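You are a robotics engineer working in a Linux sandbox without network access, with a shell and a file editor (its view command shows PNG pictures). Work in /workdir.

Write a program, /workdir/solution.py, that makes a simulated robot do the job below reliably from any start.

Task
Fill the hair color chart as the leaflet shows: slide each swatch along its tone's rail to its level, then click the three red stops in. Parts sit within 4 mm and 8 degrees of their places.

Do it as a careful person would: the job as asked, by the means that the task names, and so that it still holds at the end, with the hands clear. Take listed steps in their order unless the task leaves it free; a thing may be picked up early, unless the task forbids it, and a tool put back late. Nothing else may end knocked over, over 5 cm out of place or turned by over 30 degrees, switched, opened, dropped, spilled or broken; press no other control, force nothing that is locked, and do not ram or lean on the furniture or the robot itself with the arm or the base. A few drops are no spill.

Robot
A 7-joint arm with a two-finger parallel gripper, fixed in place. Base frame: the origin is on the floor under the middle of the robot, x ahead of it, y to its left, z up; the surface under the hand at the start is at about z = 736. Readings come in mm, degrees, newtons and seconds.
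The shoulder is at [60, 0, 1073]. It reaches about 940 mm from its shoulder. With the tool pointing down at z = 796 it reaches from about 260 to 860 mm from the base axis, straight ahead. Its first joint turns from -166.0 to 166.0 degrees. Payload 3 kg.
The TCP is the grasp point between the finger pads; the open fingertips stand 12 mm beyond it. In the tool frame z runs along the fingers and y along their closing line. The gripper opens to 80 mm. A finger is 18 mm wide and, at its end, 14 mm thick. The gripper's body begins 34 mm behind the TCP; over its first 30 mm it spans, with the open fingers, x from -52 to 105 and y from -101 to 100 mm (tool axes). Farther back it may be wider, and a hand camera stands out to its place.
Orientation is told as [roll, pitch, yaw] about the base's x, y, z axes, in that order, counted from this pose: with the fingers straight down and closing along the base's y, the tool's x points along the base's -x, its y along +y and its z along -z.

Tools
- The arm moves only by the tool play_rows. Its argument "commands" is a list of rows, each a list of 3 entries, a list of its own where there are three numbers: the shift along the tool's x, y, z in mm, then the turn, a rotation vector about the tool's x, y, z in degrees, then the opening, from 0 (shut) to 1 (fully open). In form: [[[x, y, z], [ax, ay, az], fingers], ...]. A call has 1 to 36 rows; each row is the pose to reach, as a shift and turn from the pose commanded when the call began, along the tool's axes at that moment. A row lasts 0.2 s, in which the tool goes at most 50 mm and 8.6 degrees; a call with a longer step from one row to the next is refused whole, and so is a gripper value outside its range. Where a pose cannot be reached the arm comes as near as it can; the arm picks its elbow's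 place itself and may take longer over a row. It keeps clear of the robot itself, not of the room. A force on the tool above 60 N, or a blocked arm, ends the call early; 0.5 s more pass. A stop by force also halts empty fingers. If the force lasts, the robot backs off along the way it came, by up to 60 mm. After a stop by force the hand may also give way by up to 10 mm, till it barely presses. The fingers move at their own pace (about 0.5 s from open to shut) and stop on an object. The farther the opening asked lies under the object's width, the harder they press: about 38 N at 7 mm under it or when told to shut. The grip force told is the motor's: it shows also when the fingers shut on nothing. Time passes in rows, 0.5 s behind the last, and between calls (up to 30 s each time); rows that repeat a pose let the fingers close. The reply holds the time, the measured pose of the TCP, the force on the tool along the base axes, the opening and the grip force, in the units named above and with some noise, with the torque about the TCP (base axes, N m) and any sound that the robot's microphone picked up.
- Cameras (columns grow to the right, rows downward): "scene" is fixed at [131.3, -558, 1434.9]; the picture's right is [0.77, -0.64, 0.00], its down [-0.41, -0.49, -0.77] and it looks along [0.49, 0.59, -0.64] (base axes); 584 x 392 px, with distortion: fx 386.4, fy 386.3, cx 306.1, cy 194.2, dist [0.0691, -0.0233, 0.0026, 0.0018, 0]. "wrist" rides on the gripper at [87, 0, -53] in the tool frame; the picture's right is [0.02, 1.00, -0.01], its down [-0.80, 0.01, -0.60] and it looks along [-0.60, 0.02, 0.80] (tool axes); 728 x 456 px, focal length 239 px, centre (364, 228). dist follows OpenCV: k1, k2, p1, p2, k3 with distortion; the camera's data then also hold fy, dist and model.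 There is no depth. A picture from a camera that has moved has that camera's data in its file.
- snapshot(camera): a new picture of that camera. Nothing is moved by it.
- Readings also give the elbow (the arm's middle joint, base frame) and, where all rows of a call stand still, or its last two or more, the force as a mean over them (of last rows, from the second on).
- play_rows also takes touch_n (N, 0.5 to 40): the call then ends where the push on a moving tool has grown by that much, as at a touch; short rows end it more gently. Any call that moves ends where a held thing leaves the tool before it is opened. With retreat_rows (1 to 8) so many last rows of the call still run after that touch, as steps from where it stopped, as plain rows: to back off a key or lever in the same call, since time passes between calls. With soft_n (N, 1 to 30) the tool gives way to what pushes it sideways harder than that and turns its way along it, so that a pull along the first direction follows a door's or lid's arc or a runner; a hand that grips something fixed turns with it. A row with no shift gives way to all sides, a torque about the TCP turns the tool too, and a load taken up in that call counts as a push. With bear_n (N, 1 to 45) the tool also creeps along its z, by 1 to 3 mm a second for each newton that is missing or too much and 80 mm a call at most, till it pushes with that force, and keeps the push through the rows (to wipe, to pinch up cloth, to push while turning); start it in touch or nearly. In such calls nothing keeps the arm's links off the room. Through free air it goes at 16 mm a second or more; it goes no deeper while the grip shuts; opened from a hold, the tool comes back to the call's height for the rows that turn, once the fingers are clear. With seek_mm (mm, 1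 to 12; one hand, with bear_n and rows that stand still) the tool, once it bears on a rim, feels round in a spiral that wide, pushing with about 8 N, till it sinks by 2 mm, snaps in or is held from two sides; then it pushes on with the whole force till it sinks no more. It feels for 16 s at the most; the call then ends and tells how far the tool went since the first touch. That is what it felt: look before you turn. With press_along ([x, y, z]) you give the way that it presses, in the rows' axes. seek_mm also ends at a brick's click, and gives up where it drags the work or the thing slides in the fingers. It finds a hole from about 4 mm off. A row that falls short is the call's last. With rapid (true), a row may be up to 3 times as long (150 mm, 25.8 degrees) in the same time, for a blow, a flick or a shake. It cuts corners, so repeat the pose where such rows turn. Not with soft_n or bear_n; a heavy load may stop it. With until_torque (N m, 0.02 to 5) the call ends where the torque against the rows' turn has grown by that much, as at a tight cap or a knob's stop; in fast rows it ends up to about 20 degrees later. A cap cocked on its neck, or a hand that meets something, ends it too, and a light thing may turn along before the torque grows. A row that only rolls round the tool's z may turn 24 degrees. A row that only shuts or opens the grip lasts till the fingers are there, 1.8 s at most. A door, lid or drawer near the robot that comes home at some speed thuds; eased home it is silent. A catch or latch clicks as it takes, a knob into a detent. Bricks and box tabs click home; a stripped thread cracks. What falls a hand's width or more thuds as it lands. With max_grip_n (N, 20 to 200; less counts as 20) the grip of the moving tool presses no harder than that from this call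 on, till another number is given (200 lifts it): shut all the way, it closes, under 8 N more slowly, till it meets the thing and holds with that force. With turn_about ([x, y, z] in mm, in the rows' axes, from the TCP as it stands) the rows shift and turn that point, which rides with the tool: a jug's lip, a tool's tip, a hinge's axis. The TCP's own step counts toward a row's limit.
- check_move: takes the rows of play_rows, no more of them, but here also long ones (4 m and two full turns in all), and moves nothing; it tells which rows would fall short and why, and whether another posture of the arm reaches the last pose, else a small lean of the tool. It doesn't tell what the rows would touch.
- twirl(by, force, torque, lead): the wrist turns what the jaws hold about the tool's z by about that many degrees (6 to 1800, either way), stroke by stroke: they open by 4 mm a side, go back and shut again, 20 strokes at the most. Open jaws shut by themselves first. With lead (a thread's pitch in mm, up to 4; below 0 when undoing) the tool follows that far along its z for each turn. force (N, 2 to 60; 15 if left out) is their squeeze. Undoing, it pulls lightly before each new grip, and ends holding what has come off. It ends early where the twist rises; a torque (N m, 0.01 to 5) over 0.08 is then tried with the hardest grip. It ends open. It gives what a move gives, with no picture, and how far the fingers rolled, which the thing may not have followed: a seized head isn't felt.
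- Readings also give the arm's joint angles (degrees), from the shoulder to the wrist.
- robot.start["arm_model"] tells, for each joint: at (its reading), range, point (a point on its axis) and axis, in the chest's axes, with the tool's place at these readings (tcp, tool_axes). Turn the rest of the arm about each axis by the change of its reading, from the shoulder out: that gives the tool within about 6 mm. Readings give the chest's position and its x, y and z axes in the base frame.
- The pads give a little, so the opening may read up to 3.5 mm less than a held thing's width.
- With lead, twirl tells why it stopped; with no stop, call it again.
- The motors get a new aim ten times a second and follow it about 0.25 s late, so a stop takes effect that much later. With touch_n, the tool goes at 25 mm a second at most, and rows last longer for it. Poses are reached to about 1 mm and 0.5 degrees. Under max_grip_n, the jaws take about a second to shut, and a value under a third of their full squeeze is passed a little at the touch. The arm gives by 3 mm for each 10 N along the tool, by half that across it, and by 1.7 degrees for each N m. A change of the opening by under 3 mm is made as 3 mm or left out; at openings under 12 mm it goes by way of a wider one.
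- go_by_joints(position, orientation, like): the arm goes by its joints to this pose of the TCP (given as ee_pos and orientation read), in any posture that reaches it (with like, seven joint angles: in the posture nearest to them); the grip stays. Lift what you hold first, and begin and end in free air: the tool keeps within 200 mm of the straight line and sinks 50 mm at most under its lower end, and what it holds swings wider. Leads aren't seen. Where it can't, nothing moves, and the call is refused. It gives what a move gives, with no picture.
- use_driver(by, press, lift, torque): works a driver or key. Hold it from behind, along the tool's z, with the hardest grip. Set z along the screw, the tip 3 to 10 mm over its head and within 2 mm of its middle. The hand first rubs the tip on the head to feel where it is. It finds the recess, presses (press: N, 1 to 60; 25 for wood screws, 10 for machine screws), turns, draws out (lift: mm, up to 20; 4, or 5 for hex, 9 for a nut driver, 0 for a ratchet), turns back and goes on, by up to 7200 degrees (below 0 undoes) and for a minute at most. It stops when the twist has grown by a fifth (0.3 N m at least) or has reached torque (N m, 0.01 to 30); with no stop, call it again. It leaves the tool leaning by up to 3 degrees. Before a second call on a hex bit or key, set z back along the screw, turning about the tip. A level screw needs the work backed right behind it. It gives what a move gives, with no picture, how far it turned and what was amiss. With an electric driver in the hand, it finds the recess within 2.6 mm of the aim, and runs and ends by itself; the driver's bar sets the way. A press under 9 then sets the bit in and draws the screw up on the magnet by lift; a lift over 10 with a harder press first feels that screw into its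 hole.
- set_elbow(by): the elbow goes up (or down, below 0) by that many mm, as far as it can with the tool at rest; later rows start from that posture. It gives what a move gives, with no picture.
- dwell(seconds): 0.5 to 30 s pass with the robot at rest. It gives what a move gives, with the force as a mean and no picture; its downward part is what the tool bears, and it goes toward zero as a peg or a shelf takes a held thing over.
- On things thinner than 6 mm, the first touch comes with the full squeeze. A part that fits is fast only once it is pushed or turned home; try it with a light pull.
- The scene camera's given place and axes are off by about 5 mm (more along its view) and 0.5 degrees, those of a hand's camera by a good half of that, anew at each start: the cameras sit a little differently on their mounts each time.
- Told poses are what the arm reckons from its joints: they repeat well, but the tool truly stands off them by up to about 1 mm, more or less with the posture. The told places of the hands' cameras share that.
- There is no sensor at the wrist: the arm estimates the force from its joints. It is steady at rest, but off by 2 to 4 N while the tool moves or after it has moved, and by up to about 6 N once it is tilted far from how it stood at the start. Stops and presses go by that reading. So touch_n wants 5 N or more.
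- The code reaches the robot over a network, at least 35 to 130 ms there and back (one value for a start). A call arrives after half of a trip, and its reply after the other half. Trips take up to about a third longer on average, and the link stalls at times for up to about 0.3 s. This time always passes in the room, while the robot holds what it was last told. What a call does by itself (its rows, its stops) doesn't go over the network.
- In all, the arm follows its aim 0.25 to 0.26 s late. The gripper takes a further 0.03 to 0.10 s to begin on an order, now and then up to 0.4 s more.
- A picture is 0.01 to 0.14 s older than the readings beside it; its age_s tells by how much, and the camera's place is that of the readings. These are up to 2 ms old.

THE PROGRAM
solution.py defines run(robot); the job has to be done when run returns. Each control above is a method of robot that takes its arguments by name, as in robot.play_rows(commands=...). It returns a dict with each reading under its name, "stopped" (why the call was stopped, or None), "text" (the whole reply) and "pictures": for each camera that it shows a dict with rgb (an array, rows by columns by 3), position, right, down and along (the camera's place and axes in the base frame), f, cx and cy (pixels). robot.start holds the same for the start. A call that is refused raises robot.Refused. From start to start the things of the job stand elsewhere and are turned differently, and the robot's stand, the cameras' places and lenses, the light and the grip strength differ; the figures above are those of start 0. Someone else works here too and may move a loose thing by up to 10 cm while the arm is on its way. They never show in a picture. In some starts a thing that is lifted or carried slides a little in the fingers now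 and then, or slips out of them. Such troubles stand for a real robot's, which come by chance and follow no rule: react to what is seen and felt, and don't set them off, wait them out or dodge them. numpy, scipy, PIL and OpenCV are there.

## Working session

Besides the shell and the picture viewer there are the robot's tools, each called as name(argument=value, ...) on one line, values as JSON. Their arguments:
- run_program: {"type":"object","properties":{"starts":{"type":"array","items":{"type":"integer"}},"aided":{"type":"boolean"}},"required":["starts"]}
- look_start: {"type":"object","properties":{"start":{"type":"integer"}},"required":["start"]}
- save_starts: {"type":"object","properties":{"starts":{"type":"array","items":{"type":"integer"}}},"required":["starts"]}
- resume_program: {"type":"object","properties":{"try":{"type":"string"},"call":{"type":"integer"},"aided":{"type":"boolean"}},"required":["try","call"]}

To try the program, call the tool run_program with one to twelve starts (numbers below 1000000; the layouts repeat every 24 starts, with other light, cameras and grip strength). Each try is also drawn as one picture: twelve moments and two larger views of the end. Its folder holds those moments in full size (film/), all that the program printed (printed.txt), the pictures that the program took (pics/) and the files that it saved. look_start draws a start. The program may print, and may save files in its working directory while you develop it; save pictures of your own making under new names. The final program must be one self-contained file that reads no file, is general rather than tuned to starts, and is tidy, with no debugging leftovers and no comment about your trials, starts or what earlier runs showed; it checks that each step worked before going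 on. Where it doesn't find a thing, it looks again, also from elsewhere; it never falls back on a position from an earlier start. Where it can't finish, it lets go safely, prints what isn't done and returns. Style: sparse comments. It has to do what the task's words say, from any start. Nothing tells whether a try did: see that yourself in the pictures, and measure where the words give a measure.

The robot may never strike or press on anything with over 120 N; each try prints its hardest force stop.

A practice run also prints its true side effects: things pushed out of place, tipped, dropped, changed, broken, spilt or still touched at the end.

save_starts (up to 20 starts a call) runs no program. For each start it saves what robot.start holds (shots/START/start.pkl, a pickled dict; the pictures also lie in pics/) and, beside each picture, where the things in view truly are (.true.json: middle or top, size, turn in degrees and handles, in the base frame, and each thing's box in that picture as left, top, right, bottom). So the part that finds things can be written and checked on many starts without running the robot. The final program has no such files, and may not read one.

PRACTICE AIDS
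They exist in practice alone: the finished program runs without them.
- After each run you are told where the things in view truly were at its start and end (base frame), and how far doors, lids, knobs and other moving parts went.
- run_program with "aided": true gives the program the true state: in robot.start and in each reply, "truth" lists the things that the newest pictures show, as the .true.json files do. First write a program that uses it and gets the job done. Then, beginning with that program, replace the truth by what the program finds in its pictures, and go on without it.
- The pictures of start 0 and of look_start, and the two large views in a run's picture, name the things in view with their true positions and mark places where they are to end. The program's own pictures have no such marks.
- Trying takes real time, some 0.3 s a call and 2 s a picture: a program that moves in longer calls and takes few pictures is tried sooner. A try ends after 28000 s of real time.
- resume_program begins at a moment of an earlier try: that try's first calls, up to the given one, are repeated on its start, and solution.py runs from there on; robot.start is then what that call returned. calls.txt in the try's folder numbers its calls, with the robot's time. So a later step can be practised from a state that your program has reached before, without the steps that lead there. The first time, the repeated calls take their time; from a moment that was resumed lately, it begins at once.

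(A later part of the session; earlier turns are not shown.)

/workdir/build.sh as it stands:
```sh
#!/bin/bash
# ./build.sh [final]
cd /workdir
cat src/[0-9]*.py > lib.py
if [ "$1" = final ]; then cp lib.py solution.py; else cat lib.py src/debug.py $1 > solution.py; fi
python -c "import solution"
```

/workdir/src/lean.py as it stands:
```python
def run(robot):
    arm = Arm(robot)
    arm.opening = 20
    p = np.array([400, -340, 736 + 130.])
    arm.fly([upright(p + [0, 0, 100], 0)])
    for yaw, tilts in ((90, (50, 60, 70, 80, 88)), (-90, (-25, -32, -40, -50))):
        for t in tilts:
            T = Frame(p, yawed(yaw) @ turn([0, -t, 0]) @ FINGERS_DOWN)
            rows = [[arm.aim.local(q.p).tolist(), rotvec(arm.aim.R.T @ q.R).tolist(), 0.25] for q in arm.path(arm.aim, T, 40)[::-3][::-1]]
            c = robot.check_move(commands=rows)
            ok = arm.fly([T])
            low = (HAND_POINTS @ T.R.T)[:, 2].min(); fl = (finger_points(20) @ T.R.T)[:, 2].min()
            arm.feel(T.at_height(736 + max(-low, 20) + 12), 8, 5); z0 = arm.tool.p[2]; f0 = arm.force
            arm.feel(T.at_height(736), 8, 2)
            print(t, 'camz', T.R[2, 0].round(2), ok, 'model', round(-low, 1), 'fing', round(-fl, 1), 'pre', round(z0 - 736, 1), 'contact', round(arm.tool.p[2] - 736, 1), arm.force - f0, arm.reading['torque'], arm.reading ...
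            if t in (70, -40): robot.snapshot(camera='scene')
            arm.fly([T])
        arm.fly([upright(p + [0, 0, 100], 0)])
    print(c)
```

run_program(starts=[0], aided=true)

```text
start 0: the program ran to its end; ended at 96 s after 50 calls; force stops 0; side effects: none; picture: runs/013_start0/film.png
truly, at the start (base frame, mm): color chart board middle [647.0, 99.0, 748.0], turned -99.0 degrees; hair swatch middle [718.0, -132.0, 749.0], turned -159.0 degrees; hair swatch middle [447.0, 210.0, 749.0], turned 36.0 degrees; hair swatch middle [830.0, 370.0, 749.0], turned 163.0 degrees; hair swatch middle [666.0, 353.0, 749.0], turned -40.0 degrees; hair swatch middle [372.0, -146.0, 749.0], turned -124.0 degrees; hair swatch middle [816.0, -233.0, 749.0], turned 115.0 degrees; hair swatch middle [589.0, -238.0, 749.0], turned -116.0 degrees; hair swatch middle [491.0, -112.0, 749.0], turned 36.0 degrees; hair swatch middle [744.0, 257.0, 749.0], turned 177.0 degrees; hair swatch middle [532.0, 479.0, 749.0], turned 171.0 degrees; hair swatch middle [538.0, 368.0, 749.0], turned -84.0 degrees; hair swatch middle [692.0, 477.0, 749.0], turned -80.0 degrees; rail stop middle [507.0, -366.0, 749.0], turned 83.0 degrees; rail stop middle [536.0, 281.0, 749.0], turned 82.0 degrees; rail stop middle [602.0, -55.0, 749.0], turned 0.0 degrees
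truly, at the end (base frame, mm): color chart board middle [647.0, 99.0, 748.0], turned -99.0 degrees; hair swatch middle [718.0, -132.0, 749.0], turned -159.0 degrees; hair swatch middle [447.0, 210.0, 749.0], turned 36.0 degrees; hair swatch middle [830.0, 370.0, 749.0], turned 163.0 degrees; hair swatch middle [666.0, 353.0, 749.0], turned -40.0 degrees; hair swatch middle [372.0, -146.0, 749.0], turned -124.0 degrees; hair swatch middle [816.0, -233.0, 749.0], turned 115.0 degrees; hair swatch middle [589.0, -238.0, 749.0], turned -116.0 degrees; hair swatch middle [491.0, -112.0, 749.0], turned 36.0 degrees; hair swatch middle [744.0, 257.0, 749.0], turned 177.0 degrees; hair swatch middle [532.0, 479.0, 749.0], turned 171.0 degrees; hair swatch middle [538.0, 368.0, 749.0], turned -84.0 degrees; hair swatch middle [692.0, 477.0, 749.0], turned -80.0 degrees; rail stop middle [507.0, -366.0, 749.0], turned 83.0 degrees; rail stop middle [536.0, 281.0, 749.0], turned 82.0 degrees; rail stop middle [602.0, -55.0, 749.0], turned 0.0 degrees
 fing 14.6 pre 31.6 contact 15.7 [0.  1.6 0.2] [-0.27, 0.01, -0.02] [-26.2, 50.9, -31.6, 103.4, 47.3, 87.4, 4.7] [537.  42.] None
{'stopped': None, 'text': 'every row is in reach', 'every row is in reach': '', 'truth': [{'name': 'color chart board', 'centre': [647.0, 99.0, 748.0], 'size': [230.0, 260.0, 24.0], 'yaw': -99.0, 'tilt': 0, 'foot_top_z': [736.0, 760.0]}, {'name': 'hair swatch', 'centre': [718.0, -132.0, 749.0], 'size': [32.0, 65.0, 26.0], 'yaw': -159.0, 'tilt': 0, 'foot_top_z': [736.0, 762.0]}, {'name': 'hair swatch', 'centre': [447.0, 210.0, 749.0], 'size': [32.0, 65.0, 26.0], 'yaw': 36.0, 'tilt': 0, 'foot_top_z': [736.0, 762.0]}, {'name': 'hair swatch', 'centre': [830.0, 370.0, 749.0], 'size': [32.0, 65.0, 26.0], 'yaw':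 163.0, 'tilt': 0, 'foot_top_z': [736.0, 762.0]}, {'name': 'hair swatch', 'centre': [666.0, 353.0, 749.0], 'size': [32.0, 65.0, 26.0], 'yaw': -40.0, 'tilt': 0, 'foot_top_z': [736.0, 762.0]}, {'name': 'hair swatch', 'centre': [372.0, -146.0, 749.0], 'size': [32.0, 65.0, 26.0], 'yaw': -124.0, 'tilt': 0, 'foot_top_z': [736.0, 762.0]}, {'name': 'hair swatch', 'centre': [816.0, -233.0, 749.0], 'size': [32.0, 65.0, 26.0], 'yaw': 115.0, 'tilt': 0, 'foot_top_z': [736.0, 762.0]}, {'name': 'hair swatch', 'centre': [589.0, -238.0, 749.0], 'size': [32.0, 65.0, 26.0], 'yaw': -116.0, 'tilt': 0, 'foot_top_z': [736.0, 762.0]}, {'name': 'hair swatch', 'centre': [491.0, -112.0, 749.0], 'size': [32.0, 65.0, 26.0], 'yaw': 36.0, 'tilt': 0, 'foot_top_z': [736.0, 762.0]}, {'name': 'hair swatch', 'centre': [744.0, 257.0, 749.0], 'size': [32.0, 65.0, 26.0], 'yaw': 177.0, 'tilt': 0, 'foot_top_z': [736.0, 762.0]}, {'name': 'hair swatch', 'centre': [532.0, 479.0, 749.0], 'size': [32.0, 65.0, 26.0], 'yaw': 171.0, 'tilt': 0, 'foot_top_z': [736.0, 762.0]}, {'name': 'hair swatch', 'centre': [538.0, 368.0, 749.0], 'size': [32.0, 65.0, 26.0], 'yaw': -84.0, 'tilt': 0, 'foot_top_z': [736.0, 762.0]}, {'name': 'hair swatch', 'centre': [692.0, 477.0, 749.0], 'size': [32.0, 65.0, 26.0], 'yaw': -80.0, 'tilt': 0, 'foot_top_z': [736.0, 762.0]}, {'name': 'rail stop', 'centre': [536.0, 281.0, 749.0], 'size': [32.0, 22.0, 26.0], 'yaw': 82.0, 'tilt': 0, 'foot_top_z': [736.0, 762.0]}, {'name': 'rail stop', 'centre': [602.0, -55.0, 749.0], 'size': [32.0, 22.0, 26.0], 'yaw': 0.0, 'tilt': 0, 'foot_top_z': [736.0, 762.0]}, {'name': 'white plug', 'centre': [577.0, -413.0, 744.0], 'size': [16.0, 16.0, 55.0], 'yaw': -31.0, 'tilt': 90, 'foot_top_z': [736.0, 752.0]}], 'pictures': {}}
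```

```bash
cd /workdir && cut -c1-220 runs/013_start0/printed.txt | head -12; ./lg 012_13 20 64 | head -60; ls runs/013_start0/pics
```

```text
50 camz -0.77 True model 63.4 fing 14.6 pre 75.3 contact 42.2 [1.2 0.  1.8] [-0.17, 0.0, -0.1] [-30.1, 45.4, -27.2, 105.5, 42.7, 86.2, -171.9] [ 537. -138.] None
60 camz -0.87 True model 81.2 fing 13.8 pre 93.1 contact 60.2 [-0.6 -1.5  1.6] [-0.14, -0.13, -0.26] [-35.3, 48.5, -24.7, 98.5, 41.7, 98.3, -171.2] [ 564. -136.] None
70 camz -0.94 True model 96.5 fing 12.6 pre 107.9 contact 79.6 [0.  0.6 0. ] [-0.13, -0.03, -0.32] [-39.9, 52.0, -22.3, 91.9, 42.0, 109.7, -169.3] [ 589. -132.] None
80 camz -0.98 True model 108.9 fing 10.9 pre 120.7 contact 96.7 [-0.8  0.2  0. ] [0.18, -0.04, -0.35] [-44.4, 56.6, -19.7, 84.6, 43.1, 121.4, -167.1] [ 611. -128.] None
88 camz -1.0 True model 116.5 fing 9.7 pre 127.8 contact 107.1 [ 0.8  0.6 -1.3] [0.21, 0.04, -0.21] [-48.0, 59.8, -16.6, 80.1, 43.8, 128.5, -164.5] [ 626. -123.] None
-25 camz 0.42 True model -18.8 fing 14.7 pre 32.1 contact 15.5 [-0.6 -0.6 -0.1] [0.05, -0.04, -0.1] [-12.2, 40.9, -36.4, 121.1, 49.9, 57.5, 4.8] [464.  41.] None
-32 camz 0.53 True model -10.6 fing 14.9 pre 31.4 contact 15.7 [-2.1  0.   1.1] [-0.1, -0.1, -0.12] [-16.2, 43.3, -35.4, 116.3, 48.7, 66.6, 4.7] [484.  41.] None
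-40 camz 0.64 True model -1.0 fing 15.0 pre 32.3 contact 16.1 [-1.3  2.4  1.3] [-0.14, -0.14, -0.09] [-20.4, 46.3, -34.1, 111.1, 48.1, 75.8, 4.3] [508.  41.] None
-50 camz 0.77 True model 10.9 fing 14.6 pre 31.6 contact 15.7 [0.  1.6 0.2] [-0.27, 0.01, -0.02] [-26.2, 50.9, -31.6, 103.4, 47.3, 87.4, 4.7] [537.  42.] None
{'stopped': None, 'text': 'every row is in reach', 'every row is in reach': '', 'truth': [{'name': 'color chart board', 'centre': [647.0, 99.0, 748.0], 'size': [230.0, 260.0, 24.0], 'yaw': -99.0, 'tilt': 0, 'foot_top_z':
 20 snap wrist
 21 play 11 [ 61.4 293.1 -0.2] -> [744.3,-225.9,885.3] [-0.1,0.0,-18.4] F [-0.9,-0.9,1.3] w 80.0 
 22 snap wrist
 23 play 11 [ 63.1 292.8 0.2] -> [776.9,71.7,884.4] [-0.2,0.2,5.5] F [-0.9,-1.0,1.8] w 80.0 
 24 snap wrist
 25 play 11 [ 63. 293. -0.8] -> [684.8,357.1,885.0] [-0.2,-0.1,29.8] F [0.0,-2.6,0.3] w 80.0 
 26 snap wrist
 27 play 8 [166.5 87.4 -0.1] -> [497.3,350.4,885.2] [-0.2,0.1,38.6] F [0.4,-2.1,2.6] w 80.0 
 28 snap wrist
 29 play 11 [ 75.2 -279.8 0.5] -> [613.0,84.9,884.5] [0.1,-0.2,9.0] F [0.3,-1.5,0.8] w 80.0 
 30 snap wrist
 31 play 11 [ 74.8 -279.9 -0.7] -> [581.7,-203.4,884.7] [-0.1,0.2,-21.4] F [-1.5,0.0,0.6] w 80.0 
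 32 snap wrist
 33 play 11 [ 74.9 -279.7 -0.1] -> [410.3,-436.4,884.2] [0.3,0.1,-51.3] F [0.8,-1.4,0.6] w 80.0 
 34 snap wrist
 35 play 8 [161.2 34.6 -0.6] -> [337.2,-288.8,885.1] [0.0,-0.2,-46.5] F [0.4,-2.0,1.1] w 80.0 
 36 snap wrist
 37 play 11 [ 94.2 256.4 0.1] -> [456.9,-43.6,885.4] [-0.1,0.2,-6.2] F [-1.4,-1.9,1.7] w 80.0 
 38 snap wrist
 39 play 11 [ 92.8 257.2 0.4] -> [392.4,222.2,885.0] [-0.1,0.0,33.7] F [0.6,-1.1,0.4] w 80.0 
 40 snap wrist
 40 > fit 3N N
 40 > find 3N N
 40 < choose_grasp [G([0. 0. 1.2] yaw-180 lean0 w12 o27),True]
 40 > examine <3N [551.1 364.3 760.5] 165 s=0.93> F[551.1 364.3 761.8]y165
 41 play 10 [-255.7 -15. 53.3] -> [613.5,351.5,831.8] [0.1,0.1,-14.4] F [1.3,-1.5,0.7] w 80.0 
 42 snap wrist
 42 < recognize <3N [551. 364.9 760.5] 165 s=0.96>
 42 < choose_grasp [G([0. 0. 1.2] yaw-180 lean0 w12 o27),True]
 42 > pick <3N [551. 364.9 760.5] 165 s=0.96> G([0. 0. 1.2] yaw-180 lean0 w12 o27)
 43 play 5 [63.8 -2.7 49.3] -> [551.0,365.3,782.8] [0.3,0.0,-14.9] F [0.6,-0.7,1.1] w 26.9 
 44 play 2 [-0.1 -0.4 0.3] -> [551.1,365.3,782.6] [0.3,0.0,-14.9] F [0.4,-0.9,1.2] w 26.9 
 45 play 6 [-0. -0.4 20.8] 8 -> [551.1,364.2,761.7] [-0.2,0.1,-14.9] F [-1.0,-0.5,1.7] w 26.9 
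 46 play 5 [0. 0. 0.] -> [551.1,364.2,761.7] [-0.2,0.1,-14.9] F [-1.0,-0.4,1.8] w 8.4 
 47 snap wrist
 48 play 2 [ 0. 0. -30.] -> [551.1,364.3,791.3] [-0.3,0.2,-14.8] F [-0.8,-0.3,-1.3] w 8.4 
 48 > lower_into_pocket N
 49 play 17 [-301.2 -461.4 -24.8] -> [724.6,-158.3,817.3] [0.2,0.2,77.5] F [-0.1,0.4,0.6] w 0.0 STOP 16: the held thing left the tool; the command
 49 ! lower_into_pocket the arm was stopped on its way
 49 ! fit the arm was stopped on its way
 50 play 5 [0. 0. 0.] -> [724.6,-157.9,817.1] [0.2,0.3,77.4] F [-0.1,-0.4,0.5] w 39.9 
 51 play 1 [ 0.1 0.1 -30. ] -> [724.4,-157.8,848.0] [0.2,0.2,77.4] F [0.0,-1.0,0.9] w 39.9 
 51 > fit 3C C
 51 > find 3C C
 51 < choose_grasp [G([0. 0. 1.2] yaw-180 lean0 w12 o27),True]
 51 > examine <3C [ 661.6 -341.8 760.5] 150 s=0.95> F[ 661.6 -341.8 761.8]y150
 52 play 18 [208.4 -40. 16.2] -> [718.4,-370.1,831.5] [-0.1,0.1,-29.7] F [-1.0,-0.6,1.8] w 39.9 
 53 snap wrist
 53 < recognize <3C [ 662.7 -344. 760.5] 150 s=0.95>
 53 < choose_grasp [G([0. 0. 1.2] yaw-180 lean0 w12 o27),True]
 53 > pick <3C [ 662.7 -344. 760.5] 150 s=0.95> G([0. 0. 1.2] yaw-180 lean0 w12 o27)
 54 play 5 [61.3 -5. 49. ] -> [662.8,-344.2,782.9] [-0.1,0.1,-29.7] F [-0.4,-0.8,-0.2] w 27.1 
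 55 play 2 [0.2 0.1 0.4] -> [662.9,-344.0,781.8] [-0.1,0.1,-29.7] F [-0.9,-1.2,0.0] w 27.1 
 56 play 6 [ 0.2 -0.1 20. ] 8 -> [663.1,-343.7,762.1] [-0.1,0.1,-29.7] F [0.5,-0.2,1.7] w 27.1 
 57 play 5 [0. 0. 0.] -> [663.0,-343.7,762.1] [-0.1,0.1,-29.7] F [0.6,-0.1,1.8] w 8.2 
 58 snap wrist
 59 play 2 [ 0. 0. -30.] -> [662.5,-343.8,792.0] [-0.1,0.1,-29.7] F [0.0,-1.2,-0.2] w 8.2 
 59 > lower_into_pocket C
 60 play 18 [107.1 170.6 -24.8] -> [653.3,-143.1,817.4] [-0.1,-0.1,77.6] F [-0.1,-1.9,1.7] w 8.2 
 61 snap wrist
000_scene.json
000_scene.png
000_wrist.json
000_wrist.png
020_scene.json
020_scene.png
054_scene.json
054_scene.png
```

```bash
cd /workdir && sed -i 's/((90, (50, 60, 70, 80, 88)), (-90, (-25, -32, -40, -50)))/((90, (36, 40, 45)), (-90, (-57, -63, -70, -76, -82, -89)))/; s/^    print(c)$//; s/if t in (70, -40)/if t in (-89,)/' src/lean.py && ./build.sh src/lean.py
```

```text
(no output)
```

run_program(starts=[0], aided=true)

```text
start 0: the program ran to its end; ended at 100 s after 49 calls; force stops 0; side effects: none; picture: runs/014_start0/film.png
truly, at the start (base frame, mm): color chart board middle [647.0, 99.0, 748.0], turned -99.0 degrees; hair swatch middle [718.0, -132.0, 749.0], turned -159.0 degrees; hair swatch middle [447.0, 210.0, 749.0], turned 36.0 degrees; hair swatch middle [830.0, 370.0, 749.0], turned 163.0 degrees; hair swatch middle [666.0, 353.0, 749.0], turned -40.0 degrees; hair swatch middle [372.0, -146.0, 749.0], turned -124.0 degrees; hair swatch middle [816.0, -233.0, 749.0], turned 115.0 degrees; hair swatch middle [589.0, -238.0, 749.0], turned -116.0 degrees; hair swatch middle [491.0, -112.0, 749.0], turned 36.0 degrees; hair swatch middle [744.0, 257.0, 749.0], turned 177.0 degrees; hair swatch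 middle [532.0, 479.0, 749.0], turned 171.0 degrees; hair swatch middle [538.0, 368.0, 749.0], turned -84.0 degrees; hair swatch middle [692.0, 477.0, 749.0], turned -80.0 degrees; rail stop middle [507.0, -366.0, 749.0], turned 83.0 degrees; rail stop middle [536.0, 281.0, 749.0], turned 82.0 degrees; rail stop middle [602.0, -55.0, 749.0], turned 0.0 degrees
truly, at the end (base frame, mm): color chart board middle [647.0, 99.0, 748.0], turned -99.0 degrees; hair swatch middle [718.0, -132.0, 749.0], turned -159.0 degrees; hair swatch middle [447.0, 210.0, 749.0], turned 36.0 degrees; hair swatch middle [830.0, 370.0, 749.0], turned 163.0 degrees; hair swatch middle [666.0, 353.0, 749.0], turned -40.0 degrees; hair swatch middle [372.0, -146.0, 749.0], turned -124.0 degrees; hair swatch middle [816.0, -233.0, 749.0], turned 115.0 degrees; hair swatch middle [589.0, -238.0, 749.0], turned -116.0 degrees; hair swatch middle [491.0, -112.0, 749.0], turned 36.0 degrees; hair swatch middle [744.0, 257.0, 749.0], turned 177.0 degrees; hair swatch middle [532.0, 479.0, 749.0], turned 171.0 degrees; hair swatch middle [538.0, 368.0, 749.0], turned -84.0 degrees; hair swatch middle [692.0, 477.0, 749.0], turned -80.0 degrees; rail stop middle [507.0, -366.0, 749.0], turned 83.0 degrees; rail stop middle [536.0, 281.0, 749.0], turned 82.0 degrees; rail stop middle [602.0, -55.0, 749.0], turned 0.0 degrees
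36 camz -0.59 True model 35.4 fing 15.0 pre 46.8 contact 17.7 [-0.8 -1.1  2.4] [-0.17, -0.12, -0.05] [-24.7, 41.8, -28.0, 114.2, 43.7, 68.2, -172.5] [ 496. -139.] None
40 camz -0.64 True model 43.7 fing 15.0 pre 55.6 contact 24.1 [-0.2  0.5  0.8] [-0.26, -0.05, -0.1] [-26.1, 42.5, -27.9, 112.1, 43.1, 72.8, -172.6] [ 508. -139.] None
45 camz -0.71 True model 53.7 fing 14.8 pre 66.4 contact 33.4 [0.7 1.5 0. ] [-0.09, -0.09, -0.11] [-28.3, 43.8, -27.4, 108.8, 42.6, 79.7, -172.4] [ 523. -139.] None
-57 camz 0.84 True model 19.1 fing 14.1 pre 31.8 contact 20.1 [1.6 0.7 0. ] [0.05, -0.06, -0.03] [-24.9, 57.3, -36.6, 97.0, 51.4, 99.7, 2.9] [556.  43.] None
-63 camz 0.89 True model 25.9 fing 13.5 pre 37.5 contact 26.2 [-2.1  0.5  0.7] [0.02, -0.03, -0.25] [-28.1, 59.3, -35.0, 92.8, 50.9, 105.7, 3.7] [572.  45.] None
-70 camz 0.94 True model 33.5 fing 12.6 pre 44.5 contact 34.1 [-0.5  0.7 -0.8] [0.13, -0.03, -0.25] [-32.6, 61.9, -32.1, 87.3, 50.0, 113.0, 5.2] [589.  48.] None
-76 camz 0.97 True model 39.6 fing 11.6 pre 51.6 contact 40.5 [ 0.2 -0.8  0.9] [0.04, 0.03, -0.14] [-36.3, 64.3, -29.5, 82.7, 49.6, 119.1, 6.8] [602.  50.] None
-82 camz 0.99 True model 45.2 fing 10.6 pre 56.9 contact 46.2 [ 0.4 -0.1 -2. ] [0.33, 0.05, -0.18] [-39.6, 67.0, -27.2, 78.0, 49.7, 125.0, 8.6] [615.  53.] None
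-89 camz 1.0 True model 58.2 fing 9.8 pre 69.8 contact 52.1 [-0.9 -0.6  0.4] [0.17, 0.1, -0.26] [-43.1, 70.5, -24.7, 72.8, 50.8, 131.8, 11.4] [627.  58.] None
```

```bash
cd /workdir && cut -c1-220 runs/014_start0/printed.txt | head -12; python -c "
import cv2,glob,numpy as np
fs=['runs/013_start0/pics/020_scene.png']+sorted(glob.glob('runs/014_start0/pics/*scene.png'))[1:]
cv2.imwrite('v/a.png',np.hstack([cv2.resize(cv2.imread(f)[150:392,200:584],None,fx=2,fy=2) for f in fs]))"
```

```text
36 camz -0.59 True model 35.4 fing 15.0 pre 46.8 contact 17.7 [-0.8 -1.1  2.4] [-0.17, -0.12, -0.05] [-24.7, 41.8, -28.0, 114.2, 43.7, 68.2, -172.5] [ 496. -139.] None
40 camz -0.64 True model 43.7 fing 15.0 pre 55.6 contact 24.1 [-0.2  0.5  0.8] [-0.26, -0.05, -0.1] [-26.1, 42.5, -27.9, 112.1, 43.1, 72.8, -172.6] [ 508. -139.] None
45 camz -0.71 True model 53.7 fing 14.8 pre 66.4 contact 33.4 [0.7 1.5 0. ] [-0.09, -0.09, -0.11] [-28.3, 43.8, -27.4, 108.8, 42.6, 79.7, -172.4] [ 523. -139.] None
-57 camz 0.84 True model 19.1 fing 14.1 pre 31.8 contact 20.1 [1.6 0.7 0. ] [0.05, -0.06, -0.03] [-24.9, 57.3, -36.6, 97.0, 51.4, 99.7, 2.9] [556.  43.] None
-63 camz 0.89 True model 25.9 fing 13.5 pre 37.5 contact 26.2 [-2.1  0.5  0.7] [0.02, -0.03, -0.25] [-28.1, 59.3, -35.0, 92.8, 50.9, 105.7, 3.7] [572.  45.] None
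-70 camz 0.94 True model 33.5 fing 12.6 pre 44.5 contact 34.1 [-0.5  0.7 -0.8] [0.13, -0.03, -0.25] [-32.6, 61.9, -32.1, 87.3, 50.0, 113.0, 5.2] [589.  48.] None
-76 camz 0.97 True model 39.6 fing 11.6 pre 51.6 contact 40.5 [ 0.2 -0.8  0.9] [0.04, 0.03, -0.14] [-36.3, 64.3, -29.5, 82.7, 49.6, 119.1, 6.8] [602.  50.] None
-82 camz 0.99 True model 45.2 fing 10.6 pre 56.9 contact 46.2 [ 0.4 -0.1 -2. ] [0.33, 0.05, -0.18] [-39.6, 67.0, -27.2, 78.0, 49.7, 125.0, 8.6] [615.  53.] None
-89 camz 1.0 True model 58.2 fing 9.8 pre 69.8 contact 52.1 [-0.9 -0.6  0.4] [0.17, 0.1, -0.26] [-43.1, 70.5, -24.7, 72.8, 50.8, 131.8, 11.4] [627.  58.] None
```

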